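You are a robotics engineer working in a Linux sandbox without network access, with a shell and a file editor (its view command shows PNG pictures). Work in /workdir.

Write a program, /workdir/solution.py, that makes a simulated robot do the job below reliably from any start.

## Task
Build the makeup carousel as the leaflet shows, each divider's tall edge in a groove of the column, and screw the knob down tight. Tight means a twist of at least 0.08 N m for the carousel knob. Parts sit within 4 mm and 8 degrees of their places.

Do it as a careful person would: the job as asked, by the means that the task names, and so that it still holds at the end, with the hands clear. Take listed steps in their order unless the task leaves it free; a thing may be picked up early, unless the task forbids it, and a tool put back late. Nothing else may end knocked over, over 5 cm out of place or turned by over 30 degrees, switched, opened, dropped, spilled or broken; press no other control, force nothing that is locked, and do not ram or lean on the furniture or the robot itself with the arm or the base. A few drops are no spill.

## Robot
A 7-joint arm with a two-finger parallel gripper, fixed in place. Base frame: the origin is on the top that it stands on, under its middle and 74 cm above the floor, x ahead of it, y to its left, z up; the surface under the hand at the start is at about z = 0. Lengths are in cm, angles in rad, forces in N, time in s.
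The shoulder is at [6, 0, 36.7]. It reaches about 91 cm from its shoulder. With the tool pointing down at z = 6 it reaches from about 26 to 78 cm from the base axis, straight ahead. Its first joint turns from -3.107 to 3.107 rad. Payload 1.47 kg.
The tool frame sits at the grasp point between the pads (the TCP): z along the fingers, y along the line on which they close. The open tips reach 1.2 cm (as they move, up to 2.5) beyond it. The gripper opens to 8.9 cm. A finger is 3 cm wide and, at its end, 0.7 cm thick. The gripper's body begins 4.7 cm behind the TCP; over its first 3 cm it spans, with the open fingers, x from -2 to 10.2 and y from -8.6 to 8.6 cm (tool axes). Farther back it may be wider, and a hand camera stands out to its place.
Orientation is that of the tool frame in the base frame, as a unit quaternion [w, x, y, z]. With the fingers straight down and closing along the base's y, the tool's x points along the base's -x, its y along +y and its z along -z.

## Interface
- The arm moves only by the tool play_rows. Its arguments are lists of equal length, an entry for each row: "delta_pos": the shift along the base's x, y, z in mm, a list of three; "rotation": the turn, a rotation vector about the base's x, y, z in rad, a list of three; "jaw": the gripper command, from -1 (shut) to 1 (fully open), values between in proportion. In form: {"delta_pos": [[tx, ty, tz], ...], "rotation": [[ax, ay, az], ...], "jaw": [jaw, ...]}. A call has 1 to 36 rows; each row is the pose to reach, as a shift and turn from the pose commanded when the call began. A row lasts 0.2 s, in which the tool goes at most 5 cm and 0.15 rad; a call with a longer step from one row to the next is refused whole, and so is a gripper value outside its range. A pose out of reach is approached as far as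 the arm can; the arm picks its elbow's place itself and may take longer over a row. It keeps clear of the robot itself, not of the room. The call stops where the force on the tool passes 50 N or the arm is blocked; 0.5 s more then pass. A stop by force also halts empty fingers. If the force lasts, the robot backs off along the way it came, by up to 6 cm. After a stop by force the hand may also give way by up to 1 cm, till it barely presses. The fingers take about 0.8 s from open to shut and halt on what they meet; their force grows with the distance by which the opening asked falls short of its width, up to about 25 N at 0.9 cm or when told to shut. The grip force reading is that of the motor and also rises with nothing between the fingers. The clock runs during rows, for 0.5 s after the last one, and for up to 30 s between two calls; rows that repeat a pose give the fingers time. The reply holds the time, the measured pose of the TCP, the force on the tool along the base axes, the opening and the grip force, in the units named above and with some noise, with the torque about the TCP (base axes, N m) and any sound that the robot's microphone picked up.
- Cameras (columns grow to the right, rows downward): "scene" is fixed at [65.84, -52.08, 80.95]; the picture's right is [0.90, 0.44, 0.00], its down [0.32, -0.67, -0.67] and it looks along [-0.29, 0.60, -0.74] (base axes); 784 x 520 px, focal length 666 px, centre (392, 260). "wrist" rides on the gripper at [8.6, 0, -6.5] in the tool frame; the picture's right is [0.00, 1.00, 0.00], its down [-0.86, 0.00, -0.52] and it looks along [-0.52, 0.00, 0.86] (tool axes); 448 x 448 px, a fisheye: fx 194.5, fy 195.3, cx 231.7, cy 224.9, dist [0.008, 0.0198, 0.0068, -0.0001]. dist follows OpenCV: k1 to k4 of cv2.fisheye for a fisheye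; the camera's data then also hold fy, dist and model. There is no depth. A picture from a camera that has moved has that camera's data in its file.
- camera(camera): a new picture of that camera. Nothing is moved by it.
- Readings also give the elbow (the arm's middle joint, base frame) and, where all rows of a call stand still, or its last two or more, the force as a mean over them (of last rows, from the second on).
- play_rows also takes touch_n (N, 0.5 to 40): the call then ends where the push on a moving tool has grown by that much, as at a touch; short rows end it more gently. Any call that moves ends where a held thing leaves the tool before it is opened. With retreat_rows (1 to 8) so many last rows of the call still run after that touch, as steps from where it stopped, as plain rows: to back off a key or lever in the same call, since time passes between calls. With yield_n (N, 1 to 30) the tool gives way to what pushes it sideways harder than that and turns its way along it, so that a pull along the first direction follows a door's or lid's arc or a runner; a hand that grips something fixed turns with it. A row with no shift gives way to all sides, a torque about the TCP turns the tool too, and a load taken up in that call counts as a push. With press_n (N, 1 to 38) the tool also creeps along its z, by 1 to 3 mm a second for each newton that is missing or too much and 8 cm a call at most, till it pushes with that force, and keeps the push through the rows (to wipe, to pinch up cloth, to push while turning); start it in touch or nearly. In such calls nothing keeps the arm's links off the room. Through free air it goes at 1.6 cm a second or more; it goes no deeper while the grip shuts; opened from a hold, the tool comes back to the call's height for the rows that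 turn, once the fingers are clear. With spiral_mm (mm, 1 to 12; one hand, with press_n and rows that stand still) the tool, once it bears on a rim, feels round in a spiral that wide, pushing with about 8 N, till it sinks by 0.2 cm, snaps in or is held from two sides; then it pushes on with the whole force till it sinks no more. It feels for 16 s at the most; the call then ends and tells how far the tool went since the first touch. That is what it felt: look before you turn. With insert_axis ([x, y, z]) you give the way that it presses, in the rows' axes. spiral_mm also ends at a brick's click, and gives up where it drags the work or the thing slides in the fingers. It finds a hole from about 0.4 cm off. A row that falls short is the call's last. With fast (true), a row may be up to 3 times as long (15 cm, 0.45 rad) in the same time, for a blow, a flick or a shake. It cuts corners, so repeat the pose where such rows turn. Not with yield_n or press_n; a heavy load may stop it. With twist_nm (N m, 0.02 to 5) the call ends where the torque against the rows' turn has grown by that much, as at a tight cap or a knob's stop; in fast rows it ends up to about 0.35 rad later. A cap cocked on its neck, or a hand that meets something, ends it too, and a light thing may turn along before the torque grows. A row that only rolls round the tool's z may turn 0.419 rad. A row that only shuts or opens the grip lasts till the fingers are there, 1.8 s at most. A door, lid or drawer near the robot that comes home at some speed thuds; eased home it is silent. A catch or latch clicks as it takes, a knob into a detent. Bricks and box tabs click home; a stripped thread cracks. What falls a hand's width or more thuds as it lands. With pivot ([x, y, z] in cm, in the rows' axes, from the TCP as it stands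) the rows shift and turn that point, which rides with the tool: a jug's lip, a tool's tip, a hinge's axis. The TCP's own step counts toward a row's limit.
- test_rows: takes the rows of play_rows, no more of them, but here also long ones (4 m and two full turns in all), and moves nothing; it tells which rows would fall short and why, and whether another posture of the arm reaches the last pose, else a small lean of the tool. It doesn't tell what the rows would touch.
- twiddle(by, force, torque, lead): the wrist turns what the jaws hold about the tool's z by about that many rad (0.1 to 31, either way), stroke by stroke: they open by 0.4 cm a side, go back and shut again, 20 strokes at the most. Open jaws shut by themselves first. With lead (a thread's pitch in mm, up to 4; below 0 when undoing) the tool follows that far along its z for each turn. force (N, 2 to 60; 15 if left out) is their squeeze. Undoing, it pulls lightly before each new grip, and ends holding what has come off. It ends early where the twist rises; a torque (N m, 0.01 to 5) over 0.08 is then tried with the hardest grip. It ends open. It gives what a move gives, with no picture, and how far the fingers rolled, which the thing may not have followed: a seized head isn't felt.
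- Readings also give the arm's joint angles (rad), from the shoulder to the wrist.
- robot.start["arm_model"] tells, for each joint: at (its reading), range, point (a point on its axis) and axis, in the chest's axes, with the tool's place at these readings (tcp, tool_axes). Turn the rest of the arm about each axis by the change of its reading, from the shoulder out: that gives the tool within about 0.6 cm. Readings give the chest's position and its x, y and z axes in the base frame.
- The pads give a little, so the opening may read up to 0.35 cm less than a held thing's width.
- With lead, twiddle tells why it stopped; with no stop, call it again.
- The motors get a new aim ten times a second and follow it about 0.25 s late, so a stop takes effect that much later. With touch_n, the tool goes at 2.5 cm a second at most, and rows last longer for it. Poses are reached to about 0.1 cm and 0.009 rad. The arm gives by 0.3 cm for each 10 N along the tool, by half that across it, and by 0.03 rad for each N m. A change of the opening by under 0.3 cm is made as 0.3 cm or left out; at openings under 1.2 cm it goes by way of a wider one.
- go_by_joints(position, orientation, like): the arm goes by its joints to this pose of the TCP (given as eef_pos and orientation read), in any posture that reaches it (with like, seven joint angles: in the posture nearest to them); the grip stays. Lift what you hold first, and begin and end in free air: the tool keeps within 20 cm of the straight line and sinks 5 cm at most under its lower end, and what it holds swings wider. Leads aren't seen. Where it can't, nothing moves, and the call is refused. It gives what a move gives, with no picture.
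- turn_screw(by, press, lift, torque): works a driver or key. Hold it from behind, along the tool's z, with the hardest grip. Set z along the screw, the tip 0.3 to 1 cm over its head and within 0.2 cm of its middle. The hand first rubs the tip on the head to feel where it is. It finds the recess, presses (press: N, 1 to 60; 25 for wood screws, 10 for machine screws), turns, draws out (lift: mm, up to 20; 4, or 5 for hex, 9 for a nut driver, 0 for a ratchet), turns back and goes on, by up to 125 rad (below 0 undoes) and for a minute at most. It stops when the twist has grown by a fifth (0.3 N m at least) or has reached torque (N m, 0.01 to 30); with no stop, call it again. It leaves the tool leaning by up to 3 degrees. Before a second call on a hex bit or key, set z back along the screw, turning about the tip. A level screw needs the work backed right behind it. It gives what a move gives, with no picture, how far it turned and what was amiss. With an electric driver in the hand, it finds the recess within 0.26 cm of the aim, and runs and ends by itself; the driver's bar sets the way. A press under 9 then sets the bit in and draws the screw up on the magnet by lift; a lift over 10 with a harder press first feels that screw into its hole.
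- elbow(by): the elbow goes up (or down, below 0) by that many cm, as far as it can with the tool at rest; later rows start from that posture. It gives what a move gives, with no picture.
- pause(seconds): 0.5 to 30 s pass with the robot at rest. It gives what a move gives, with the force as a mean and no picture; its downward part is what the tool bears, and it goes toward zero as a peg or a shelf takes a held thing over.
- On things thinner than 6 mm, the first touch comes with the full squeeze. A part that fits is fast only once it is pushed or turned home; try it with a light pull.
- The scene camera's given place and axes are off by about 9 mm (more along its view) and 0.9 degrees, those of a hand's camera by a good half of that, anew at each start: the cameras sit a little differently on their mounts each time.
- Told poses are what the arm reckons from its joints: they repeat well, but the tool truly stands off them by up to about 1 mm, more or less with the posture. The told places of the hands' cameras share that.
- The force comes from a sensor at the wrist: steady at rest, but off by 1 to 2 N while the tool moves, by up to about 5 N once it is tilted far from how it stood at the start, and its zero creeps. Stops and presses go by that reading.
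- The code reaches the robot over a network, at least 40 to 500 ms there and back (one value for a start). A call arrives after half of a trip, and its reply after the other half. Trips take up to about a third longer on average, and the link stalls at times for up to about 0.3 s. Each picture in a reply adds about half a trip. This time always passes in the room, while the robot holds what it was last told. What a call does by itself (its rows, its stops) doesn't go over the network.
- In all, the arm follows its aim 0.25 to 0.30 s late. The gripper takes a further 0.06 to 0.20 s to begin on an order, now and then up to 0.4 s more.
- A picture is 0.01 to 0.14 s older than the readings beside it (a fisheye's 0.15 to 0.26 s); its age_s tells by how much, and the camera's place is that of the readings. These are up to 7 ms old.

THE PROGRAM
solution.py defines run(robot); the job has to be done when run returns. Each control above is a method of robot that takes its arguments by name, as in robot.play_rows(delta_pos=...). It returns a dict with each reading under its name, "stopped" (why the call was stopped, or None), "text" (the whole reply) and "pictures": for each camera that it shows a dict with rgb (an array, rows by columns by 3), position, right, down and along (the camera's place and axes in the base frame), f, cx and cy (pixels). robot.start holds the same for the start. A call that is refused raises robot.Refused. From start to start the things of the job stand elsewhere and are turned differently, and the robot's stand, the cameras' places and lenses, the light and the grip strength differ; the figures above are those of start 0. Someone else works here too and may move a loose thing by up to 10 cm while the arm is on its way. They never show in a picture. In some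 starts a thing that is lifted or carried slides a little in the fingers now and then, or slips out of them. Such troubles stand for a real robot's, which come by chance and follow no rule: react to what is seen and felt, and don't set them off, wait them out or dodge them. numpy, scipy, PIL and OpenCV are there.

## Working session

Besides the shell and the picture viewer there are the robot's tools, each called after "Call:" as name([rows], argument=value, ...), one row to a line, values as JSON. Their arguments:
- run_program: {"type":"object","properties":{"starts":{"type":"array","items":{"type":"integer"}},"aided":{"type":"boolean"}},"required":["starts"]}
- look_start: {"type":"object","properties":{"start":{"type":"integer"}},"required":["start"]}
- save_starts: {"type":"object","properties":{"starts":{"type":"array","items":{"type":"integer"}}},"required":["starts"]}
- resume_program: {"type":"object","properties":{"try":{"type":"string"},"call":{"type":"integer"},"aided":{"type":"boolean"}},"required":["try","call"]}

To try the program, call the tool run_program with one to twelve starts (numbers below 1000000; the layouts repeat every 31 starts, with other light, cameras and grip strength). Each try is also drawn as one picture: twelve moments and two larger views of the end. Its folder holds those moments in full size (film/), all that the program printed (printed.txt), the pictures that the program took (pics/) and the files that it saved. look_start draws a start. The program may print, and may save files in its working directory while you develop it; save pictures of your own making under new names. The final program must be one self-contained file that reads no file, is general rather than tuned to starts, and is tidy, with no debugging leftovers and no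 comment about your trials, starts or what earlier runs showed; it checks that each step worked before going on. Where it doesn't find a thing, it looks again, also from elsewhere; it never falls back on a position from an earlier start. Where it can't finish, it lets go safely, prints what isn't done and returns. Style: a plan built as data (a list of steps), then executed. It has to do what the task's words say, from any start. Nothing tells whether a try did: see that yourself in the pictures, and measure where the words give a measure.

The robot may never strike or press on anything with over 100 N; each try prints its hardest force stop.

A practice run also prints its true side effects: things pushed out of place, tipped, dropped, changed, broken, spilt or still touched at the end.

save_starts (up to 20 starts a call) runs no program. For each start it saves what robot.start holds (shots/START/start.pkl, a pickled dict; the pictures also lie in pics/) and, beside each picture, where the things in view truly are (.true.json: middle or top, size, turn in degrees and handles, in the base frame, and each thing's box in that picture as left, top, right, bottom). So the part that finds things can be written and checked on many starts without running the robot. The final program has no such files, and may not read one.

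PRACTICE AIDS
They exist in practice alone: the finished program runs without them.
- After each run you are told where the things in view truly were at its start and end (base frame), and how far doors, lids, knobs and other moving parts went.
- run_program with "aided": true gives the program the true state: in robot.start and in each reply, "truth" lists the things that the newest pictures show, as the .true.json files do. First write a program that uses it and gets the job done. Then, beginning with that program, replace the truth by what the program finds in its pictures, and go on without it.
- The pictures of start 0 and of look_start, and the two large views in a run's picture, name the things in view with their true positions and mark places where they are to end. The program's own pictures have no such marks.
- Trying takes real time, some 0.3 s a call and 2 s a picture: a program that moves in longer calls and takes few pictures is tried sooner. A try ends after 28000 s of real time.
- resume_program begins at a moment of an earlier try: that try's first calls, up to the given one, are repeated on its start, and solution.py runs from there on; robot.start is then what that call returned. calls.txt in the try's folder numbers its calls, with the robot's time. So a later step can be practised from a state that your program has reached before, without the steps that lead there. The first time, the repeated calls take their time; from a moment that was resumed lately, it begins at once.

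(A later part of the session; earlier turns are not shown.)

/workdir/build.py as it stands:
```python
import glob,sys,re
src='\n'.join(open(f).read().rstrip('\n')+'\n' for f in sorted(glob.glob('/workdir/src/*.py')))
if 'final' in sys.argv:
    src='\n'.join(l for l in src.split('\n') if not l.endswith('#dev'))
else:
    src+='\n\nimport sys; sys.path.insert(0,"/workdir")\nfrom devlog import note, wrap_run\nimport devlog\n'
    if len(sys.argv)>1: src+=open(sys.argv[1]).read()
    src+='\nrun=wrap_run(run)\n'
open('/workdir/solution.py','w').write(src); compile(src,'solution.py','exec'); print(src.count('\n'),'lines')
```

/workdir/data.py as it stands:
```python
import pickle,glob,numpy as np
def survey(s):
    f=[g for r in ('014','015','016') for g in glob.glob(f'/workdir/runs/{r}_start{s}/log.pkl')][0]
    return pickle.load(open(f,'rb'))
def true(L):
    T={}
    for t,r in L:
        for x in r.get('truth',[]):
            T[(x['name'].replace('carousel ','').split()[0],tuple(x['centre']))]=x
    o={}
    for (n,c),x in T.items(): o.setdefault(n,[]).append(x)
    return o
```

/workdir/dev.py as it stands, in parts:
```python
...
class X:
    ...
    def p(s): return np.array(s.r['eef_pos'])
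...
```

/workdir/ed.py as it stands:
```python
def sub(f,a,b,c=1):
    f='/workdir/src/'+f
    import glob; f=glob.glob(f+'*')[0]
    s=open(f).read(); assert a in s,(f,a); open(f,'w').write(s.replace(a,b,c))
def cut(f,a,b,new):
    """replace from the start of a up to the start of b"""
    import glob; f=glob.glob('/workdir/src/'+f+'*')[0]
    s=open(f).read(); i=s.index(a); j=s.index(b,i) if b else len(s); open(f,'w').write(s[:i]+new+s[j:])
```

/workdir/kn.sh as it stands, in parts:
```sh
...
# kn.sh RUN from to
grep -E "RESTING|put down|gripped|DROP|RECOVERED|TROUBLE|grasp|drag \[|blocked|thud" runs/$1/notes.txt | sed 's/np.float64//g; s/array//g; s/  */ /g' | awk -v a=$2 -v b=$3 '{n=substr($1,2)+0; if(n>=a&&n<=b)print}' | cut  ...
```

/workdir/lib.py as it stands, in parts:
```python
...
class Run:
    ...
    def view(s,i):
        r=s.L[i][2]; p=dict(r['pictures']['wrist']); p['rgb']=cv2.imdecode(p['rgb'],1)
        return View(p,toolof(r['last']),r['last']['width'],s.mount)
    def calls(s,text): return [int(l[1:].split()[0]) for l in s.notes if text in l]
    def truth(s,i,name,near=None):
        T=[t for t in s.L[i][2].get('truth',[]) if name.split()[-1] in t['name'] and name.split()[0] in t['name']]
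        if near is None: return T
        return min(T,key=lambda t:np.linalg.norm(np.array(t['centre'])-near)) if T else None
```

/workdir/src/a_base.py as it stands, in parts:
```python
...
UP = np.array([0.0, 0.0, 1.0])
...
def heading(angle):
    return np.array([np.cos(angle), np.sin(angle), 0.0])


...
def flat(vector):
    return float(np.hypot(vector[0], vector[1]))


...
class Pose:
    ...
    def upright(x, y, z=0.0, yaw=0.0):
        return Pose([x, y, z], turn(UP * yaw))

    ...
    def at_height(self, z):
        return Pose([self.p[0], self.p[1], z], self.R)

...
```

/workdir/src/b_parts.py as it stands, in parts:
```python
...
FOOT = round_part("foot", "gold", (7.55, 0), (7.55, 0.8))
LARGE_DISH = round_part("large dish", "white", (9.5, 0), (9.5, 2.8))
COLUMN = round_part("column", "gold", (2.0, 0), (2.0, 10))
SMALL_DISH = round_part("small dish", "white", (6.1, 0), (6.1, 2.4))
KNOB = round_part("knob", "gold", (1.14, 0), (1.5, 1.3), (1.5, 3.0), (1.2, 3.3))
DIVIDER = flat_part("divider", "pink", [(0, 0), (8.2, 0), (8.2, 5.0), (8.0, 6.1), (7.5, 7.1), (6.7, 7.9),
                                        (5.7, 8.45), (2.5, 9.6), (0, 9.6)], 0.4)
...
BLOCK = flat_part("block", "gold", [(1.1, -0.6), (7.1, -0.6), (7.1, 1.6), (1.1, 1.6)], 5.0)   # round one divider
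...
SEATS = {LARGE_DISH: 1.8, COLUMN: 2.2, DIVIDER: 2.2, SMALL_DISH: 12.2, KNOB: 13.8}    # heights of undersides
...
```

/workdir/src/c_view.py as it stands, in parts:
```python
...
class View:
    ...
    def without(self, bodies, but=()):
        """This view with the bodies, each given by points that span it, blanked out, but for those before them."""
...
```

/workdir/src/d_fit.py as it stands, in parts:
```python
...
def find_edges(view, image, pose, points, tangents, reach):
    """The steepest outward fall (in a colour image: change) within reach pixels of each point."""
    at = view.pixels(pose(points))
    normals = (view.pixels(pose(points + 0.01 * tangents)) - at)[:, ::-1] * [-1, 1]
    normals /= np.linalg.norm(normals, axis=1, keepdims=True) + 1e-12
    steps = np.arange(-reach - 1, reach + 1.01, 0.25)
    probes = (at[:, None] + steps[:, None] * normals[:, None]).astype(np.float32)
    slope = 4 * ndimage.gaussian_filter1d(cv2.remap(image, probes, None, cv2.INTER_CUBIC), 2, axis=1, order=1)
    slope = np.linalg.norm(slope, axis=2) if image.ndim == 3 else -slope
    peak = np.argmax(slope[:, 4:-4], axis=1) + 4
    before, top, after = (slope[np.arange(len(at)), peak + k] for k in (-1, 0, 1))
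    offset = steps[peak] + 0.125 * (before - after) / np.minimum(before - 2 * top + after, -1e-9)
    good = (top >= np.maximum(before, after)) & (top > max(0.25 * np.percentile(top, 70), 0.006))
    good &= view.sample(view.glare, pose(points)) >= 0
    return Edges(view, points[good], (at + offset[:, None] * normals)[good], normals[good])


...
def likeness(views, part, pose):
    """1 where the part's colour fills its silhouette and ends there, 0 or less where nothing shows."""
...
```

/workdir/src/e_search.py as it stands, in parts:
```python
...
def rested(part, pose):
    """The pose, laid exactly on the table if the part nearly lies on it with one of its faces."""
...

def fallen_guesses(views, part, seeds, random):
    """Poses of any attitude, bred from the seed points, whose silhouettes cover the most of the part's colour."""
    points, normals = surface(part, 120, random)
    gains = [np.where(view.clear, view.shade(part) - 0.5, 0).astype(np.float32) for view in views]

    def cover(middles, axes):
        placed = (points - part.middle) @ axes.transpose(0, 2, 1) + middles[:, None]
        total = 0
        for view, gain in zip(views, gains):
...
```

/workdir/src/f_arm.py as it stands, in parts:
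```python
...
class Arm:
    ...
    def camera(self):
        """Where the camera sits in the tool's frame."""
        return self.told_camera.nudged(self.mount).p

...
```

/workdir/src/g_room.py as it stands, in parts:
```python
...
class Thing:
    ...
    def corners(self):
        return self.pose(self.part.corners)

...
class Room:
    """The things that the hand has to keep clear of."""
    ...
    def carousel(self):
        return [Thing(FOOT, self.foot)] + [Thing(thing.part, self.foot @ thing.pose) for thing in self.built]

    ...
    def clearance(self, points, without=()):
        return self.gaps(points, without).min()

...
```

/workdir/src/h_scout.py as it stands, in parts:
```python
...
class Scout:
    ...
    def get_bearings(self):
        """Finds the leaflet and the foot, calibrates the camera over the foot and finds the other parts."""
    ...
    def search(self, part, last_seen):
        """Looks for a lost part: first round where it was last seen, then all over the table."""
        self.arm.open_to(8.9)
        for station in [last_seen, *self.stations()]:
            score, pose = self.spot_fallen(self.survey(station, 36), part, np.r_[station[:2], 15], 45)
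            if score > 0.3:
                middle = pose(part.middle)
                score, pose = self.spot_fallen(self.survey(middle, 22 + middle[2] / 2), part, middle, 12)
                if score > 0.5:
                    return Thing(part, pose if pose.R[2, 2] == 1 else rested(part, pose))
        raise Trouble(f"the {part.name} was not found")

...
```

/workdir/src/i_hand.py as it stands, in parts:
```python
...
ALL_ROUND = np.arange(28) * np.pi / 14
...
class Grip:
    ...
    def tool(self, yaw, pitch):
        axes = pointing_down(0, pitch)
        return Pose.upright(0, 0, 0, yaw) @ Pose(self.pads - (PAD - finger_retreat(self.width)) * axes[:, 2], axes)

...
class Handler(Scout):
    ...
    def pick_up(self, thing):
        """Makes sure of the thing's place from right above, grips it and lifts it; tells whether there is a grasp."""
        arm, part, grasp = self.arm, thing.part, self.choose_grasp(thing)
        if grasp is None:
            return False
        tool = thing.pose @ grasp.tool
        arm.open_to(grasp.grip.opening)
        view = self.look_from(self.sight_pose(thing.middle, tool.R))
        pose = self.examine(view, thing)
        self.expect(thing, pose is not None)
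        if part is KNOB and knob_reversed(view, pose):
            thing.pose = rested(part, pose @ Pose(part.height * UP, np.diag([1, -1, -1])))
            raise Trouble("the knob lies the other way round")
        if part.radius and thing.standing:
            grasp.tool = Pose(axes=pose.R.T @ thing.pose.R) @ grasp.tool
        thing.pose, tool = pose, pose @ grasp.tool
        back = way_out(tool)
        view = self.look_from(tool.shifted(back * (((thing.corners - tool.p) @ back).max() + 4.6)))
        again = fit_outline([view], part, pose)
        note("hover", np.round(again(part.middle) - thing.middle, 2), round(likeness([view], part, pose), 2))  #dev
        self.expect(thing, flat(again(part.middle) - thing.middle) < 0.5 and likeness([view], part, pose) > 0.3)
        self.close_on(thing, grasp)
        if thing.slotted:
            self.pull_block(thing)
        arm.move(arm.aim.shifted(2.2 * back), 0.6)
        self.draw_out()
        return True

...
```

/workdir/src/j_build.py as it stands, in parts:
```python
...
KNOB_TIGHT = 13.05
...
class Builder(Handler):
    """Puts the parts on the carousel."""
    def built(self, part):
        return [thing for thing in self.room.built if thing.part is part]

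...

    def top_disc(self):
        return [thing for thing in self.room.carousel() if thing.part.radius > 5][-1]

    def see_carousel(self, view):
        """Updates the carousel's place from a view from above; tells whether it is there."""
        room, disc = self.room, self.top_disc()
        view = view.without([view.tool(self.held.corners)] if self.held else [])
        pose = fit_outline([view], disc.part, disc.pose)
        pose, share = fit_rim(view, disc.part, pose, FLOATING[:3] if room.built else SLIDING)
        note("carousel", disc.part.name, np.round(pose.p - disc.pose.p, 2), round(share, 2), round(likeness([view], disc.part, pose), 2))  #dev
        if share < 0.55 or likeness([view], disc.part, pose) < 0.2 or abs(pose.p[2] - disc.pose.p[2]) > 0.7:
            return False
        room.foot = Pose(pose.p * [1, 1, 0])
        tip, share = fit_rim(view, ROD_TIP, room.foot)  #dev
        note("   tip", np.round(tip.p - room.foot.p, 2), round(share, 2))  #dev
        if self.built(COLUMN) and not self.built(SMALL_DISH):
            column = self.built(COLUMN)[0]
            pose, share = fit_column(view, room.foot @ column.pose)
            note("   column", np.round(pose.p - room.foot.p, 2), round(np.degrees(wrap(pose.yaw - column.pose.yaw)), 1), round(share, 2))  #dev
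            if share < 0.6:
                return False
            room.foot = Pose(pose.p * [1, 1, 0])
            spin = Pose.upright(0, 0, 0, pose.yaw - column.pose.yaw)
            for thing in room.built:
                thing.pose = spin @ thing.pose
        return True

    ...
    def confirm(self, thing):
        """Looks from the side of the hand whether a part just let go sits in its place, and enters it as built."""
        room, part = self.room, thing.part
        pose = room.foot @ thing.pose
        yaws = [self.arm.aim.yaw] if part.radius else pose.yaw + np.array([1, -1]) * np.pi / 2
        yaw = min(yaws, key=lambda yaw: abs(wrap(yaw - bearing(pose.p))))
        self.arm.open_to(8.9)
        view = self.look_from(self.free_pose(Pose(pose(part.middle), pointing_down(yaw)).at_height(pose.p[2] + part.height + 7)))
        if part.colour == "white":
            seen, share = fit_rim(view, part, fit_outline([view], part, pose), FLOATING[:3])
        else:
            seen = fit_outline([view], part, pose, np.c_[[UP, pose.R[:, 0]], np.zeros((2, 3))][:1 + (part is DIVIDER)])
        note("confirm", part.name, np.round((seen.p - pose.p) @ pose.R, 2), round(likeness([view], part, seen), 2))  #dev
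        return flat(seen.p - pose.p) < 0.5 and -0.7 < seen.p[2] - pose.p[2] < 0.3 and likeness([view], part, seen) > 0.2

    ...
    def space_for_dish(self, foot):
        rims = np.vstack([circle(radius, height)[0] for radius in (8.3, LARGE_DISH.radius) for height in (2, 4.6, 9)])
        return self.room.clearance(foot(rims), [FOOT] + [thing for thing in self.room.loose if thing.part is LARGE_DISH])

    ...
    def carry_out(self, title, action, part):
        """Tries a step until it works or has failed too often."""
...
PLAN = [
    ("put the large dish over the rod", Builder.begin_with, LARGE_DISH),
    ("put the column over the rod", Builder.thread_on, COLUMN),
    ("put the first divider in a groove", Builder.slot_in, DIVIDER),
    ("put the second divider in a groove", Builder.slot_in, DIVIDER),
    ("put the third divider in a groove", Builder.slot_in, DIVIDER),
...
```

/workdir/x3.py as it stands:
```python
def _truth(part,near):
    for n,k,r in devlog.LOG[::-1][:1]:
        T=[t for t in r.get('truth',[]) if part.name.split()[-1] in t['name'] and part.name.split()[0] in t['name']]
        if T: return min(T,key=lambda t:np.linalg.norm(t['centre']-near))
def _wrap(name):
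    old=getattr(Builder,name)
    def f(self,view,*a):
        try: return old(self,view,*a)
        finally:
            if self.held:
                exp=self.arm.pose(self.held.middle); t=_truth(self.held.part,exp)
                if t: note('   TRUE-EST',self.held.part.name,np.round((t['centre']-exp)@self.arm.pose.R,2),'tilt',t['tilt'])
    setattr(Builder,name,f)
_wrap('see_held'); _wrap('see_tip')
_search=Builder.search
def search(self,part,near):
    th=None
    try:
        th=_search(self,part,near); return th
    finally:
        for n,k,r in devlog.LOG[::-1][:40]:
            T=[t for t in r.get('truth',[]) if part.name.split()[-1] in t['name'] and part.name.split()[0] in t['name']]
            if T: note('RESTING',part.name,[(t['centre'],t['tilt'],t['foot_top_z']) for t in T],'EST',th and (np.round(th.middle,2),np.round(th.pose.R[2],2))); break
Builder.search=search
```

Call:
run_program(starts=[124,125,127,128,129,130,131,133,135,136,138,139], aided=true)

```text
start 124: the program ran to its end; ended at 1134 s after 470 calls; force stops 0; side effects: none; picture: runs/041_start124/film.png
truly, at the start (base frame, cm): carousel foot middle [45.3, 10.9, 7.1], turned -115.0 degrees; large carousel dish middle [17.2, 23.2, 1.4], turned 115.0 degrees; grooved column middle [39.9, 26.1, 5.0], turned 6.0 degrees; carousel divider middle [43.2, -11.0, 5.4], turned -126.0 degrees; carousel divider middle [47.3, -13.9, 5.4], turned -126.0 degrees; carousel divider middle [51.4, -16.8, 5.4], turned -126.0 degrees; small carousel dish middle [64.1, -7.4, 1.2], turned 73.0 degrees; carousel knob middle [26.9, 4.0, 1.7], turned -142.0 degrees; slotted block middle [47.3, -13.9, 1.1], turned -36.0 degrees
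truly, at the end (base frame, cm): large carousel dish middle [36.7, 12.3, 3.2], turned 53.0 degrees; carousel divider middle [31.7, 11.3, 7.0], turned -167.0 degrees; carousel divider middle [38.2, 17.2, 7.0], turned 72.0 degrees; carousel divider middle [39.8, 8.5, 7.0], turned -51.0 degrees; small carousel dish middle [36.6, 12.3, 13.4], turned 106.0 degrees; carousel knob middle [36.6, 12.3, 14.7], turned 25.0 degrees; slotted block middle [47.3, -13.9, 1.1], turned -35.0 degrees
set the knob on the rod: the arm was stopped on its way (stopped in row 5: the arm was blocked (arm near the robot's body); the commanded pose is now the measured one)
set the knob on the rod: it slipped out of the fingers
set the knob on the rod: the knob lies the other way round
The carousel is built and its knob is tight.

start 125: the program ran to its end; ended at 766 s after 310 calls; force stops 0; side effects: none; picture: runs/041_start125/film.png
truly, at the start (base frame, cm): carousel foot middle [48.1, -9.7, 7.1], turned -140.0 degrees; large carousel dish middle [28.8, 4.8, 1.4], turned 134.0 degrees; grooved column middle [42.5, 20.8, 5.0], turned 29.0 degrees; carousel divider middle [34.0, -26.5, 5.4], turned -98.0 degrees; carousel divider middle [39.0, -27.2, 5.4], turned -98.0 degrees; carousel divider middle [43.9, -27.9, 5.4], turned -98.0 degrees; small carousel dish middle [63.3, -32.2, 1.2], turned -73.0 degrees; carousel knob middle [27.0, -17.4, 1.7], turned -5.0 degrees; slotted block middle [39.0, -27.2, 1.1], turned -8.0 degrees; leaflet middle [70.7, 5.8, 13.3], turned -43.0 degrees
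truly, at the end (base frame, cm): large carousel dish middle [48.1, -9.7, 3.2], turned 174.0 degrees; carousel divider middle [43.1, -9.9, 7.0], turned -176.0 degrees; carousel divider middle [50.7, -13.9, 7.0], turned -59.0 degrees; small carousel dish middle [48.1, -9.6, 13.4], turned -65.0 degrees; carousel knob middle [48.1, -9.7, 14.7], turned 25.0 degrees; slotted block middle [39.0, -27.2, 1.1], turned -8.0 degrees; leaflet middle [70.7, 5.8, 13.3], turned -43.0 degrees
take the hand clear: the carousel does not look as it should
The carousel is built and its knob is tight.

start 127: the program ran to its end; ended at 1530 s after 663 calls; force stops 0; side effects: none; picture: runs/041_start127/film.png
truly, at the start (base frame, cm): carousel foot middle [50.7, -14.4, 7.1], turned -134.0 degrees; large carousel dish middle [23.0, -9.3, 1.4], turned 128.0 degrees; grooved column middle [37.6, -25.1, 5.0], turned -86.0 degrees; carousel divider middle [37.7, -36.6, 5.4], turned -138.0 degrees; carousel divider middle [41.0, -40.4, 5.4], turned -138.0 degrees; carousel divider middle [44.4, -44.1, 5.4], turned -138.0 degrees; small carousel dish middle [71.9, -28.5, 1.2], turned -163.0 degrees; carousel knob middle [54.9, -1.8, 1.7], turned 12.0 degrees; slotted block middle [41.0, -40.4, 1.1], turned -48.0 degrees
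truly, at the end (base frame, cm): large carousel dish middle [50.8, -14.4, 3.2], turned -152.0 degrees; carousel divider middle [46.6, -11.5, 7.0], turned 145.0 degrees; carousel divider middle [50.2, -19.4, 7.0], turned -94.0 degrees; carousel divider middle [55.2, -12.3, 7.0], turned 25.0 degrees; small carousel dish middle [50.7, -14.4, 13.4], turned -152.0 degrees; carousel knob middle [50.7, -14.4, 14.7], turned 53.0 degrees; leaflet middle [65.7, 6.3, 13.3], turned -45.0 degrees; slotted block middle [41.1, -40.4, 1.1], turned -48.0 degrees
take the hand clear: the carousel does not look as it should
take the hand clear: the carousel does not look as it should
take the hand clear: the carousel does not look as it should
take the hand clear: the carousel does not look as it should
take the hand clear: the carousel does not look as it should
take the hand clear: the carousel does not look as it should
take the hand clear: the carousel does not look as it should
take the hand clear: the carousel does not look as it should
take the hand clear: the carousel does not look as it should
The carousel is built and its knob is tight.

start 128: the program ran to its end; ended at 758 s after 335 calls; force stops 0; side effects: none; picture: runs/041_start128/film.png
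truly, at the start (base frame, cm): carousel foot middle [51.8, -2.5, 7.1], turned 53.0 degrees; large carousel dish middle [29.1, 12.3, 1.4], turned 144.0 degrees; grooved column middle [45.9, 25.8, 5.0], turned 80.0 degrees; carousel divider middle [54.5, -22.6, 5.4], turned -132.0 degrees; carousel divider middle [58.3, -25.9, 5.4], turned -132.0 degrees; carousel divider middle [62.0, -29.2, 5.4], turned -132.0 degrees; small carousel dish middle [65.6, -13.7, 1.2], turned 140.0 degrees; carousel knob middle [36.4, -4.7, 1.7], turned -96.0 degrees; leaflet middle [69.8, 12.5, 13.3], turned -43.0 degrees; slotted block middle [58.3, -25.9, 1.1], turned -42.0 degrees
truly, at the end (base frame, cm): large carousel dish middle [51.8, -2.5, 3.2], turned 84.0 degrees; carousel divider middle [47.0, -0.8, 7.0], turned 160.0 degrees; carousel divider middle [52.6, -7.4, 7.0], turned -81.0 degrees; carousel divider middle [55.5, 0.8, 7.0], turned 40.0 degrees; small carousel dish middle [51.7, -2.5, 13.4], turned 102.0 degrees; carousel knob middle [51.8, -2.5, 14.7], turned 55.0 degrees; leaflet middle [69.8, 12.5, 13.3], turned -43.0 degrees; slotted block middle [58.3, -25.9, 1.1], turned -42.0 degrees
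take the hand clear: the carousel does not look as it should
The carousel is built and its knob is tight.

start 129: the program ran to its end; ended at 729 s after 309 calls; force stops 0; side effects: none; picture: runs/041_start129/film.png
truly, at the start (base frame, cm): carousel foot middle [33.7, -32.6, 7.1], turned -128.0 degrees; large carousel dish middle [27.9, -6.0, 1.4], turned 126.0 degrees; grooved column middle [50.4, -3.7, 5.0], turned 68.0 degrees; carousel divider middle [16.5, -39.8, 5.4], turned 164.0 degrees; carousel divider middle [15.1, -44.6, 5.4], turned 164.0 degrees; carousel divider middle [13.8, -49.5, 5.4], turned 164.0 degrees; small carousel dish middle [42.6, -57.2, 1.2], turned 10.0 degrees; carousel knob middle [46.5, -18.1, 1.7], turned 84.0 degrees; slotted block middle [15.1, -44.6, 1.1], turned -106.0 degrees
truly, at the end (base frame, cm): large carousel dish middle [33.6, -32.6, 3.2], turned 91.0 degrees; carousel divider middle [30.5, -36.5, 7.0], turned -127.0 degrees; carousel divider middle [38.5, -33.1, 7.0], turned -7.0 degrees; small carousel dish middle [33.5, -32.5, 13.4], turned 18.0 degrees; carousel knob middle [33.5, -32.6, 14.7], turned 108.0 degrees; slotted block middle [15.1, -44.6, 1.1], turned -106.0 degrees; leaflet middle [64.1, -35.1, 13.3], turned -89.0 degrees
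The carousel is built and its knob is tight.

start 130: the program ran to its end; ended at 909 s after 400 calls; force stops 0; side effects: none; picture: runs/041_start130/film.png
truly, at the start (base frame, cm): carousel foot middle [43.2, 0.7, 7.1], turned -151.0 degrees; large carousel dish middle [22.3, 8.8, 1.4], turned 135.0 degrees; grooved column middle [39.3, 25.5, 5.0], turned -127.0 degrees; carousel divider middle [47.1, -20.1, 5.4], turned -133.0 degrees; carousel divider middle [50.7, -23.5, 5.4], turned -133.0 degrees; carousel divider middle [54.3, -26.9, 5.4], turned -133.0 degrees; small carousel dish middle [31.0, -20.3, 1.2], turned 135.0 degrees; carousel knob middle [20.7, -9.0, 1.7], turned 59.0 degrees; slotted block middle [50.7, -23.5, 1.1], turned -43.0 degrees; leaflet middle [69.0, 10.6, 13.3], turned -46.0 degrees
truly, at the end (base frame, cm): large carousel dish middle [43.3, 0.7, 3.2], turned 46.0 degrees; carousel divider middle [38.3, 1.9, 7.0], turned 165.0 degrees; carousel divider middle [44.6, -4.2, 7.0], turned -74.0 degrees; carousel divider middle [46.6, 4.3, 7.0], turned 47.0 degrees; small carousel dish middle [43.2, 0.7, 13.4], turned 170.0 degrees; carousel knob middle [43.2, 0.7, 14.7], turned 68.0 degrees; leaflet middle [69.0, 10.6, 13.3], turned -46.0 degrees; slotted block middle [50.7, -23.5, 1.1], turned -43.0 degrees
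take the hand clear: the carousel does not look as it should
take the hand clear: the carousel does not look as it should
The carousel is built and its knob is tight.

start 131: the program ran to its end; ended at 796 s after 333 calls; force stops 0; side effects: none; picture: runs/041_start131/film.png
truly, at the start (base frame, cm): carousel foot middle [31.3, -19.5, 7.1], turned -158.0 degrees; large carousel dish middle [38.5, 10.4, 1.4], turned 129.0 degrees; grooved column middle [33.9, 29.3, 5.0], turned -139.0 degrees; carousel divider middle [48.1, -5.3, 5.4], turned -149.0 degrees; carousel divider middle [50.7, -9.6, 5.4], turned -149.0 degrees; carousel divider middle [53.3, -13.9, 5.4], turned -149.0 degrees; small carousel dish middle [75.6, -8.8, 1.2], turned 150.0 degrees; carousel knob middle [57.2, -27.6, 1.7], turned -72.0 degrees; leaflet middle [69.5, 24.1, 13.3], turned -45.0 degrees; slotted block middle [50.7, -9.6, 1.1], turned -59.0 degrees
truly, at the end (base frame, cm): large carousel dish middle [31.4, -19.4, 3.2], turned 175.0 degrees; carousel divider middle [29.1, -23.9, 7.0], turned -116.0 degrees; carousel divider middle [36.2, -19.0, 7.0], turned 4.0 degrees; small carousel dish middle [31.2, -19.4, 13.4], turned 111.0 degrees; carousel knob middle [31.3, -19.4, 14.7], turned -79.0 degrees; slotted block middle [50.7, -9.6, 1.1], turned -59.0 degrees
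put the large dish over the rod: the large dish was no longer where it had been
The carousel is built and its knob is tight.

start 133: the program ran to its end; ended at 795 s after 319 calls; force stops 0; side effects: none; picture: runs/041_start133/film.png
truly, at the start (base frame, cm): carousel foot middle [43.1, -14.1, 7.1], turned -44.0 degrees; large carousel dish middle [29.1, 3.5, 1.4], turned 140.0 degrees; grooved column middle [50.2, 2.3, 5.0], turned -26.0 degrees; carousel divider middle [53.0, -23.6, 5.4], turned -123.0 degrees; carousel divider middle [57.2, -26.2, 5.4], turned -123.0 degrees; carousel divider middle [61.4, -28.9, 5.4], turned -123.0 degrees; small carousel dish middle [69.3, -17.6, 1.2], turned -139.0 degrees; carousel knob middle [23.1, -12.6, 1.7], turned -15.0 degrees; leaflet middle [68.2, 9.9, 13.3], turned -45.0 degrees; slotted block middle [57.2, -26.2, 1.1], turned -33.0 degrees
truly, at the end (base frame, cm): large carousel dish middle [43.1, -14.1, 3.2], turned -164.0 degrees; grooved column middle [43.0, -14.2, 7.2], turned -33.0 degrees; carousel divider middle [38.0, -13.9, 7.0], turned 177.0 degrees; carousel divider middle [45.8, -10.0, 7.0], turned 57.0 degrees; carousel divider middle [45.3, -18.6, 7.0], turned -64.0 degrees; small carousel dish middle [43.1, -14.1, 13.4], turned 172.0 degrees; carousel knob middle [43.1, -14.1, 14.7], turned -88.0 degrees; slotted block middle [57.2, -26.2, 1.1], turned -33.0 degrees
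take the hand clear: the carousel does not look as it should
The carousel is built and its knob is tight.

start 135: the program ran to its end; ended at 689 s after 284 calls; force stops 0; side effects: none; picture: runs/041_start135/film.png
truly, at the start (base frame, cm): carousel foot middle [45.4, 29.8, 7.1], turned -88.0 degrees; large carousel dish middle [20.6, 23.2, 1.4], turned 178.0 degrees; grooved column middle [32.2, 44.4, 5.0], turned 88.0 degrees; carousel divider middle [63.5, 28.2, 5.4], turned -108.0 degrees; carousel divider middle [68.2, 26.6, 5.4], turned -108.0 degrees; carousel divider middle [73.0, 25.0, 5.4], turned -108.0 degrees; small carousel dish middle [45.8, 46.9, 1.2], turned -12.0 degrees; carousel knob middle [40.4, 14.0, 1.7], turned -131.0 degrees
truly, at the end (base frame, cm): large carousel dish middle [45.4, 29.8, 3.2], turned 149.0 degrees; carousel divider middle [49.1, 26.3, 7.0], turned -43.0 degrees; carousel divider middle [46.4, 34.6, 7.0], turned 78.0 degrees; small carousel dish middle [45.4, 29.7, 13.4], turned 96.0 degrees; carousel knob middle [45.4, 29.8, 14.7], turned -8.0 degrees; slotted block middle [68.2, 26.6, 1.1], turned -19.0 degrees
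The carousel is built and its knob is tight.

start 136: the program ran to its end; ended at 1223 s after 489 calls; force stops 0; side effects: none; picture: runs/041_start136/film.png
truly, at the start (base frame, cm): carousel foot middle [40.3, 2.4, 7.1], turned 140.0 degrees; large carousel dish middle [24.6, 24.4, 1.4], turned 164.0 degrees; grooved column middle [49.8, 10.6, 5.0], turned 7.0 degrees; carousel divider middle [42.5, -15.6, 5.4], turned -106.0 degrees; carousel divider middle [47.4, -17.0, 5.4], turned -106.0 degrees; carousel divider middle [52.2, -18.3, 5.4], turned -106.0 degrees; small carousel dish middle [58.4, -6.5, 1.2], turned -146.0 degrees; carousel knob middle [43.7, 18.6, 1.7], turned -107.0 degrees; leaflet middle [55.9, 28.5, 13.3], turned -44.0 degrees
truly, at the end (base frame, cm): large carousel dish middle [40.4, 2.5, 3.2], turned -3.0 degrees; grooved column middle [40.3, 2.4, 7.2], turned -101.0 degrees; carousel divider middle [35.4, 3.5, 7.0], turned 167.0 degrees; carousel divider middle [41.9, -2.4, 7.0], turned -71.0 degrees; carousel divider middle [43.6, 6.1, 7.0], turned 49.0 degrees; small carousel dish middle [40.4, 2.4, 13.4], turned -128.0 degrees; carousel knob middle [40.3, 2.4, 14.7], turned -63.0 degrees; slotted block middle [47.4, -17.0, 1.1], turned -16.0 degrees; leaflet middle [55.9, 28.5, 13.3], turned -44.0 degrees
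put the large dish over the rod: the large dish was no longer where it had been
put the column over the rod: the column does not sit in its place
put the column over the rod: it slipped out of the fingers
The carousel is built and its knob is tight.

start 138: the program ran to its end; ended at 721 s after 284 calls; force stops 0; side effects: none; picture: runs/041_start138/film.png
truly, at the start (base frame, cm): carousel foot middle [53.1, 8.7, 7.1], turned -26.0 degrees; large carousel dish middle [25.4, 16.7, 1.4], turned 154.0 degrees; grooved column middle [38.2, -6.6, 5.0], turned -100.0 degrees; carousel divider middle [50.0, -14.3, 5.4], turned -151.0 degrees; carousel divider middle [52.4, -18.6, 5.4], turned -151.0 degrees; carousel divider middle [54.9, -23.0, 5.4], turned -151.0 degrees; small carousel dish middle [74.0, -12.7, 1.2], turned -177.0 degrees; carousel knob middle [57.5, -9.6, 1.7], turned -32.0 degrees; leaflet middle [69.9, 21.7, 13.3], turned -44.0 degrees; slotted block middle [52.4, -18.6, 1.1], turned -61.0 degrees
truly, at the end (base frame, cm): large carousel dish middle [53.1, 8.7, 3.2], turned 119.0 degrees; grooved column middle [53.1, 8.6, 7.2], turned -34.0 degrees; carousel divider middle [48.1, 9.2, 7.0], turned 173.0 degrees; carousel divider middle [55.2, 4.1, 7.0], turned -66.0 degrees; carousel divider middle [55.8, 12.8, 7.0], turned 56.0 degrees; small carousel dish middle [53.0, 8.6, 13.4], turned -162.0 degrees; carousel knob middle [53.1, 8.7, 14.7], turned -35.0 degrees; leaflet middle [69.9, 21.7, 13.3], turned -44.0 degrees; slotted block middle [52.4, -18.6, 1.1], turned -61.0 degrees
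The carousel is built and its knob is tight.

start 139: the program ran to its end; ended at 863 s after 372 calls; force stops 0; side effects: none; picture: runs/041_start139/film.png
truly, at the start (base frame, cm): carousel foot middle [50.5, 4.3, 7.1], turned 161.0 degrees; large carousel dish middle [26.4, 14.9, 1.4], turned 121.0 degrees; grooved column middle [46.8, 21.7, 5.0], turned -57.0 degrees; carousel divider middle [54.8, -19.9, 5.4], turned -124.0 degrees; carousel divider middle [59.0, -22.7, 5.4], turned -124.0 degrees; carousel divider middle [63.2, -25.4, 5.4], turned -124.0 degrees; small carousel dish middle [69.9, -6.5, 1.2], turned -133.0 degrees; carousel knob middle [35.7, -21.8, 1.7], turned 173.0 degrees; leaflet middle [63.0, 29.0, 13.3], turned -44.0 degrees
truly, at the end (base frame, cm): large carousel dish middle [50.6, 4.2, 3.2], turned 86.0 degrees; carousel divider middle [52.1, -0.6, 7.0], turned -71.0 degrees; carousel divider middle [53.8, 7.9, 7.0], turned 49.0 degrees; small carousel dish middle [50.5, 4.2, 13.4], turned -128.0 degrees; carousel knob middle [50.5, 4.2, 14.7], turned -167.0 degrees; leaflet middle [63.0, 29.0, 13.3], turned -44.0 degrees; slotted block middle [59.1, -22.7, 1.1], turned -33.0 degrees
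put the second divider in a groove: it slipped out of the fingers
set the knob on the rod: the knob was no longer where it had been
The carousel is built and its knob is tight.
```

```bash
cd /workdir && for s in 127 128 130; do awk '/STEP take the hand/{f=1} f' runs/041_start$s/notes.txt | grep -E "carousel small|back" | cut -c1-90 | head -4; done; grep -h "back " runs/041*/notes.txt | awk '{printf "%.2f ", $NF}'; echo; grep -l leant runs/041*/notes.txt; echo == 124; grep -n -B12 -A3 "blocked" runs/041_start124/notes.txt | sed 's/np.float64//g' | cut -c1-150 | head -18; echo == 136;  grep -B14 -A3 "TROUBLE the column does not" runs/041_start136/notes.txt | sed 's/np.float64//g; s/np.float32//g' | cut -c1-170
```

```text
[331 t768 p51] carousel small dish [0.4  0.08 0.82] 0.6 0.43
[345 t803 p55] carousel small dish [ 0.48 -0.03  0.8 ] 0.65 0.41
[357 t833 p59] carousel small dish [ 0.45 -0.06  0.8 ] 0.63 0.39
[371 t864 p63] carousel small dish [ 0.5  -0.19  0.65] 0.62 0.37
[306 t696 p49] carousel small dish [ 0.48 -0.22  0.57] 0.6 0.36
[309 t698 p50] carousel small dish [ 0.09 -0.05  0.79] 0.62 0.38
[321 t727 p54] carousel small dish [ 0.38 -0.18  0.73] 0.65 0.4
[335 t758 p58] carousel small dish [0.43 0.   0.69] 0.69 0.39
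[306 t696 p49] carousel small dish [0.44 0.16 0.95] 0.64 0.41
[318 t726 p53] carousel small dish [0.42 0.31 0.77] 0.6 0.39
[330 t755 p57] carousel small dish [0.37 0.21 0.88] 0.61 0.38
[344 t785 p61] carousel small dish [ 0.36 -0.2   0.74] 0.69 0.37
0.58 0.59 0.62 0.60 0.61 0.45 0.33 0.35 0.53 0.49 0.69 0.46 
== 124
128-[298 t564 p49] entry [0. 0. 0.] 13.05
129-[299 t566 p49] seat 12.06 [0.7 0.5 1. ]
130-[306 t574 p50] confirm small dish [ 0.1  -0.03 -0.08] 0.79
131-[306 t574 p50] STEP set the knob on the rod
132-[306 t574 p50] grasp knob -8.28 (0, 0, 2.3) 0.94 False False twist 1.21
133-[311 t591 p51] examine knob [0.08 0.27 0.  ] 0.87
134-[311 t591 p51]    exact [26.96  4.14  0.  ] [-0.07 -0.03  0.  ] 0.97
135-[313 t600 p51] straighten 0.7
136-[318 t610 p52] hover [ 0.03 -0.1  -0.  ] 0.88
137-[320 t615 p52] gripped 2.94 [-0.   -0.06  0.  ]
138-[321 t617 p52] draw out 0.0 0.0
139-[321 t617 p52] spot [56.9  3.1  3.1] 12.4 0.94
140:[322 t620 p52]    << play_rows stops so far: 1 | stopped in row 5: the arm was blocked (arm near the robot's body); the commanded pose is now the 
141:[322 t620 p52] TROUBLE the arm was stopped on its way (stopped in row 5: the arm was blocked (arm near the robot's body); the commanded pose is no
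142-[323 t624 p52]    << play_rows stops so far: 1
143-[323 t624 p52] STEP set the knob on the rod
144-[323 t624 p52] spot [56.9  3.1  3.1] 12.4 0.94
== 136
[119 t272 p27] carousel large dish [0.05 0.07 0.01] 1.0 0.95
[119 t272 p27]    tip [-0.07 -0.06  0.  ] 0.88
[119 t272 p27]    pictured [-0.09 -0.08  0.16] 0.9 [ 0.2  0.2 -0. ]
[119 t272 p27] held column [-0.   -0.    9.38] [0. 0. 0.]
[119 t272 p27]    TRUE-EST column [-0.24 -0.03  0.07] tilt 0
[122 t275 p28]    pictured [-0.09 -0.05  0.13] 1.0 [ 0.1  0.  -0. ]
[122 t275 p28] held column [-0.   -0.    9.38] [0. 0. 0.]
[122 t275 p28]    TRUE-EST column [-0.17  0.04 -0.01] tilt 1
[129 t288 p28] entry [0. 0. 0.] 12.96
[133 t301 p28] seat 2.2 [-0.7 -0.9  8.9]
[140 t309 p29] confirm column [0.   0.   0.35] 0.56
[150 t334 p32] matches [((0.63), [40.4, 2.5, 7.2], (1.0)), ((0.63), [40.5, 2.5, 7.2], (1.0)), ((0.63), [40.5, 2.5, 7.2], (-1.0))]
[159 t355 p35] matches [((0.74), [40.3, 2.4, 7.3], (-1.0)), ((0.74), [40.3, 2.4, 7.3], (-1.0)), ((0.73), [40.3, 2.4, 7.3], (-1.0))]
[159 t355 p35] RESTING column [([40.3, 2.5, 7.2], 0, [2.2, 12.2])] EST (array([40.33,  2.39,  7.28]), array([-0.01,  0.01, -1.  ]))
[159 t355 p35] TROUBLE the column does not sit in its place
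[161 t358 p35] STEP put the column over the rod
[161 t358 p35] grasp column -9.51 (0, 0, 1.9) 2.67 False False twist -0.46
[165 t375 p36] examine column [-0.07  0.01  0.  ] 0.71
```

```bash
cd /workdir && cat > t19.py <<'E'
import glob,re,numpy as np,collections
D=collections.defaultdict(list)
for f in glob.glob('runs/03[0-9]*/notes.txt')+glob.glob('runs/04*/notes.txt'):
    L=open(f).read().split('\n')
    for i,l in enumerate(L):
        m=re.search(r'confirm (\w+ ?\w*) \[(.*?)\] (\S+)',l.split('] ',1)[-1])
        if m:
            v=[float(x) for x in m[2].split()]; k=m[1]+(' tight' if m[1]=='knob' and any('screw' in x for x in L[max(0,i-12):i]) else '')
            D[k].append((np.hypot(v[0],v[1]),v[2],float(m[3]),f[5:-10]))
for k,v in D.items():
    a=np.array([x[:3] for x in v]); print(k,len(a),'flat',np.round(np.sort(a[:,0])[-3:],2),'z',np.round(np.sort(a[:,1])[[0,1,2,len(a)//2,-3,-2,-1]],2),'like',np.round(np.sort(a[:,2])[:3],2))
E
python t19.py; grep -h "carousel " runs/03[0-3]*/notes.txt runs/041*/notes.txt | grep -v "small dish" | awk '{print $(NF-1)}' | sort -n | head -8 | tr '\n' ' '; grep -h -E "^\S+ \S+ \S+ +column \[" runs/03[0-3]*/notes.txt runs/041*/notes.txt | awk '{print $NF}' | sort -n | head -8 | tr '\n' ' '; echo; grep -h "exact" runs/03[0-3]*/notes.txt runs/041*/notes.txt | awk '{print $NF}' | sort -n | head -8 | tr '\n' ' '
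```

```text
large dish 50 flat [0.11 0.12 0.17] z [-0.13 -0.13 -0.1  -0.01  0.09  0.09  0.12] like [0.74 0.83 0.84]
column 47 flat [0. 0. 0.] z [-0.27 -0.21 -0.19  0.06  0.23  0.23  0.35] like [0.37 0.41 0.42]
divider 119 flat [0.3  0.3  0.31] z [-0.4  -0.37 -0.33 -0.06  0.22  0.25  0.29] like [0.75 0.76 0.78]
small dish 39 flat [0.21 0.23 0.26] z [-0.08 -0.08 -0.08  0.01  0.09  0.09  0.1 ] like [0.57 0.57 0.58]
knob 39 flat [0. 0. 0.] z [-0.43 -0.4  -0.34 -0.14 -0.    0.03  0.13] like [0.76 0.78 0.79]
knob tight 33 flat [0. 0. 0.] z [-0.38 -0.37 -0.34 -0.18 -0.02  0.04  0.09] like [0.75 0.79 0.82]
it it it it it it it it 0.81 0.83 0.84 0.84 0.84 0.84 0.85 0.85 
0.79 0.8 0.88 0.89 0.93 0.93 0.93 0.96 
```

```bash
cd /workdir && python - <<'E'
from ed import *
cut('j_','    def top_disc(self):','        view = view.without([view.tool(self.held.corners)] if self.held else [])\n        pose = fit_outline','''    def see_carousel(self, view):
        """Updates the carousel's place from the disc that looks widest from above; tells whether it is there."""
        room = self.room
        disc = max((thing for thing in room.carousel() if thing.part.radius > 5),
                   key=lambda thing: thing.part.radius / (view.camera.p[2] - thing.corners[:, 2].max()))
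''')
sub('j_','''        return flat(seen.p - pose.p) < 0.5 and -0.7 < seen.p[2] - pose.p[2] < 0.3 and likeness([view], part, seen) > 0.2''',
'''        error, leeway = seen.p - pose.p, {KNOB: 0.3, DIVIDER: 0.42}.get(part, 0.6)
        return flat(error) < 0.5 and -0.7 < error[2] < leeway and likeness([view], part, seen) > 0.2''')
sub('j_',"Looks from the side of the hand whether a part just let go sits in its place, and enters it as built.","Looks whether a part just let go sits in its place.")
sub('e_','def fallen_guesses(','''def end_for_end(part, pose):
    return pose @ Pose(part.height * UP, np.diag([1, -1, -1]))


def fallen_guesses(''')
sub('i_',"rested(part, pose @ Pose(part.height * UP, np.diag([1, -1, -1])))","rested(part, end_for_end(part, pose))")
sub('h_','''                if score > 0.5:
''','''                if score > 0.5:
                    pose = end_for_end(part, pose) if part is COLUMN and pose.R[2, 2] < 0 else pose     # its ends are alike
''')
E
grep -n "top_disc" src/*.py; sed -n '/def see_carousel/,/return True/p' src/j_build.py | head -12; python - <<'E'
import lib
from lib import *
lib.note=lambda *a: print(*a)
for s in (127,128,130,131,135):
    R=Run(f'041_start{s}'); i=R.calls('STEP take the hand')[0]; i=[c for c in R.calls('carousel small') if c>i][0]
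    B=Builder.__new__(Builder); B.room=r=Room(); B.held=None; v=R.view(i)
    r.foot=Pose([*R.truth(i,'knob',v.tool.p)['centre'][:2],0]); r.built=[Thing(p,Pose([0,0,SEATS[p]])) for p in (LARGE_DISH,SMALL_DISH)]
    print(B.see_carousel(v), likeness([v],KNOB,r.foot.at_height(KNOB_TIGHT)))
E
```

```text
    def see_carousel(self, view):
        """Updates the carousel's place from the disc that looks widest from above; tells whether it is there."""
        room = self.room
        disc = max((thing for thing in room.carousel() if thing.part.radius > 5),
                   key=lambda thing: thing.part.radius / (view.camera.p[2] - thing.corners[:, 2].max()))
        view = view.without([view.tool(self.held.corners)] if self.held else [])
        pose = fit_outline([view], disc.part, disc.pose)
        pose, share = fit_rim(view, disc.part, pose, FLOATING[:3] if room.built else SLIDING)
        note("carousel", disc.part.name, np.round(pose.p - disc.pose.p, 2), round(share, 2), round(likeness([view], disc.part, pose), 2))  #dev
        if share < 0.55 or likeness([view], disc.part, pose) < 0.2 or abs(pose.p[2] - disc.pose.p[2]) > 0.7:
            return False
        room.foot = Pose(pose.p * [1, 1, 0])
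carousel large dish [-0.02 -0.02  0.13] 1.0 0.88
   tip [0. 0. 0.] 0.0
True 0.8163169
carousel large dish [ 0.1  -0.05  0.29] 1.0 0.84
   tip [0. 0. 0.] 0.0
True 0.788459
carousel large dish [ 0.11 -0.07  0.15] 1.0 0.85
   tip [0. 0. 0.] 0.0
True 0.7946543
carousel large dish [0.06 0.   0.13] 1.0 0.92
   tip [-0.46 -0.34  0.  ] 0.94
True 0.7273446
carousel large dish [-0.03  0.05  0.32] 1.0 0.88
   tip [0. 0. 0.] 0.0
True 0.7571737
```

```bash
cd /workdir && cat > x5.py <<'E'
exec(open('/workdir/x3.py').read())
def run(robot):
    """practice harness: pretends that the foot is crowded"""
    B=Builder(robot)
    try:
        B.get_bearings()
        r=B.room; a=max(ALL_ROUND,key=lambda a:r.clearance((r.foot.p-14*heading(a)+3*UP)[None],[FOOT]))
        ghost=Thing(BLOCK,Pose.upright(*(r.foot.p+7.7*heading(a))[:2],0.6,a)); r.block.append(ghost)
        print('space',round(B.space_for_dish(r.foot),2),np.round(r.foot.p,1))
        B.carry_out(*PLAN[0])
        print('space',round(B.space_for_dish(r.foot),2),np.round(r.foot.p,1))
    except (Trouble,robot.Refused) as e: print('GAVE UP',e)
E
python build.py x5.py
```

```text
1957 lines
```

Call:
run_program(starts=[0,11,26], aided=true)

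```text
start 0: the program ran to its end; ended at 206 s after 89 calls; force stops 0; side effects: none; picture: runs/042_start0/film.png
truly, at the start (base frame, cm): carousel foot middle [45.3, 10.9, 7.1], turned -115.0 degrees; large carousel dish middle [17.2, 23.2, 1.4], turned 115.0 degrees; grooved column middle [39.9, 26.1, 5.0], turned 6.0 degrees; carousel divider middle [43.2, -11.0, 5.4], turned -126.0 degrees; carousel divider middle [47.3, -13.9, 5.4], turned -126.0 degrees; carousel divider middle [51.4, -16.8, 5.4], turned -126.0 degrees; small carousel dish middle [64.1, -7.4, 1.2], turned 73.0 degrees; carousel knob middle [26.9, 4.0, 1.7], turned -142.0 degrees; slotted block middle [47.3, -13.9, 1.1], turned -36.0 degrees
truly, at the end (base frame, cm): carousel foot middle [42.1, 8.4, 7.1], turned -115.0 degrees; large carousel dish middle [42.2, 8.4, 3.2], turned 99.0 degrees; grooved column middle [39.9, 26.1, 5.0], turned 6.0 degrees; carousel divider middle [43.2, -11.0, 5.4], turned -126.0 degrees; carousel divider middle [47.3, -13.9, 5.4], turned -126.0 degrees; carousel divider middle [51.4, -16.8, 5.4], turned -126.0 degrees; small carousel dish middle [64.1, -7.4, 1.2], turned 73.0 degrees; carousel knob middle [26.9, 4.0, 1.7], turned -142.0 degrees; slotted block middle [47.3, -13.9, 1.1], turned -36.0 degrees; leaflet middle [66.3, 27.0, 13.3], turned -46.0 degrees
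space -0.2 [45.3 10.8  0. ]
space 3.24 [42.1  8.3  0. ]

start 11: the program ran to its end; ended at 221 s after 105 calls; force stops 0; side effects: none; picture: runs/042_start11/film.png
truly, at the start (base frame, cm): carousel foot middle [45.4, 29.8, 7.1], turned -88.0 degrees; large carousel dish middle [20.6, 23.2, 1.4], turned 178.0 degrees; grooved column middle [32.2, 44.4, 5.0], turned 88.0 degrees; carousel divider middle [63.5, 28.2, 5.4], turned -108.0 degrees; carousel divider middle [68.2, 26.6, 5.4], turned -108.0 degrees; carousel divider middle [73.0, 25.0, 5.4], turned -108.0 degrees; small carousel dish middle [45.8, 46.9, 1.2], turned -12.0 degrees; carousel knob middle [40.4, 14.0, 1.7], turned -131.0 degrees; slotted block middle [68.2, 26.6, 1.1], turned -18.0 degrees
truly, at the end (base frame, cm): carousel foot middle [50.2, 22.2, 7.1], turned -88.0 degrees; large carousel dish middle [50.2, 22.2, 3.2], turned 151.0 degrees; grooved column middle [32.2, 44.4, 5.0], turned 88.0 degrees; carousel divider middle [63.5, 28.2, 5.4], turned -108.0 degrees; carousel divider middle [68.2, 26.6, 5.4], turned -108.0 degrees; carousel divider middle [73.0, 25.0, 5.4], turned -108.0 degrees; small carousel dish middle [45.8, 46.9, 1.2], turned -12.0 degrees; carousel knob middle [40.4, 14.0, 1.7], turned -131.0 degrees; slotted block middle [68.2, 26.6, 1.1], turned -18.0 degrees; leaflet middle [45.7, 66.3, 13.3], turned -1.0 degrees
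space -0.2 [49.3 23.9  0. ]
space 1.24 [50.2 22.1  0. ]

start 26: the program ran to its end; ended at 210 s after 103 calls; force stops 0; side effects: none; picture: runs/042_start26/film.png
truly, at the start (base frame, cm): carousel foot middle [50.6, -2.5, 7.1], turned 123.0 degrees; large carousel dish middle [30.9, 10.7, 1.4], turned 135.0 degrees; grooved column middle [57.1, 10.9, 5.0], turned 155.0 degrees; carousel divider middle [50.5, -24.9, 5.4], turned -109.0 degrees; carousel divider middle [55.3, -26.6, 5.4], turned -109.0 degrees; carousel divider middle [60.0, -28.2, 5.4], turned -109.0 degrees; small carousel dish middle [72.9, -18.3, 1.2], turned 93.0 degrees; carousel knob middle [40.2, -19.2, 1.7], turned 92.0 degrees; leaflet middle [74.2, 15.9, 13.3], turned -49.0 degrees
truly, at the end (base frame, cm): carousel foot middle [46.7, -3.5, 7.1], turned 123.0 degrees; large carousel dish middle [46.7, -3.6, 3.2], turned 164.0 degrees; grooved column middle [57.1, 10.9, 5.0], turned 155.0 degrees; carousel divider middle [50.5, -24.9, 5.4], turned -109.0 degrees; carousel divider middle [55.3, -26.6, 5.4], turned -109.0 degrees; carousel divider middle [60.0, -28.2, 5.4], turned -109.0 degrees; small carousel dish middle [72.9, -18.3, 1.2], turned 93.0 degrees; carousel knob middle [40.2, -19.2, 1.7], turned 92.0 degrees; slotted block middle [55.3, -26.6, 1.1], turned -19.0 degrees; leaflet middle [74.2, 15.9, 13.3], turned -49.0 degrees
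space -0.2 [50.4 -2.3  0. ]
space 3.38 [46.5 -3.6  0. ]
```

```bash
cd /workdir && python build.py x3.py
```

```text
1969 lines
```

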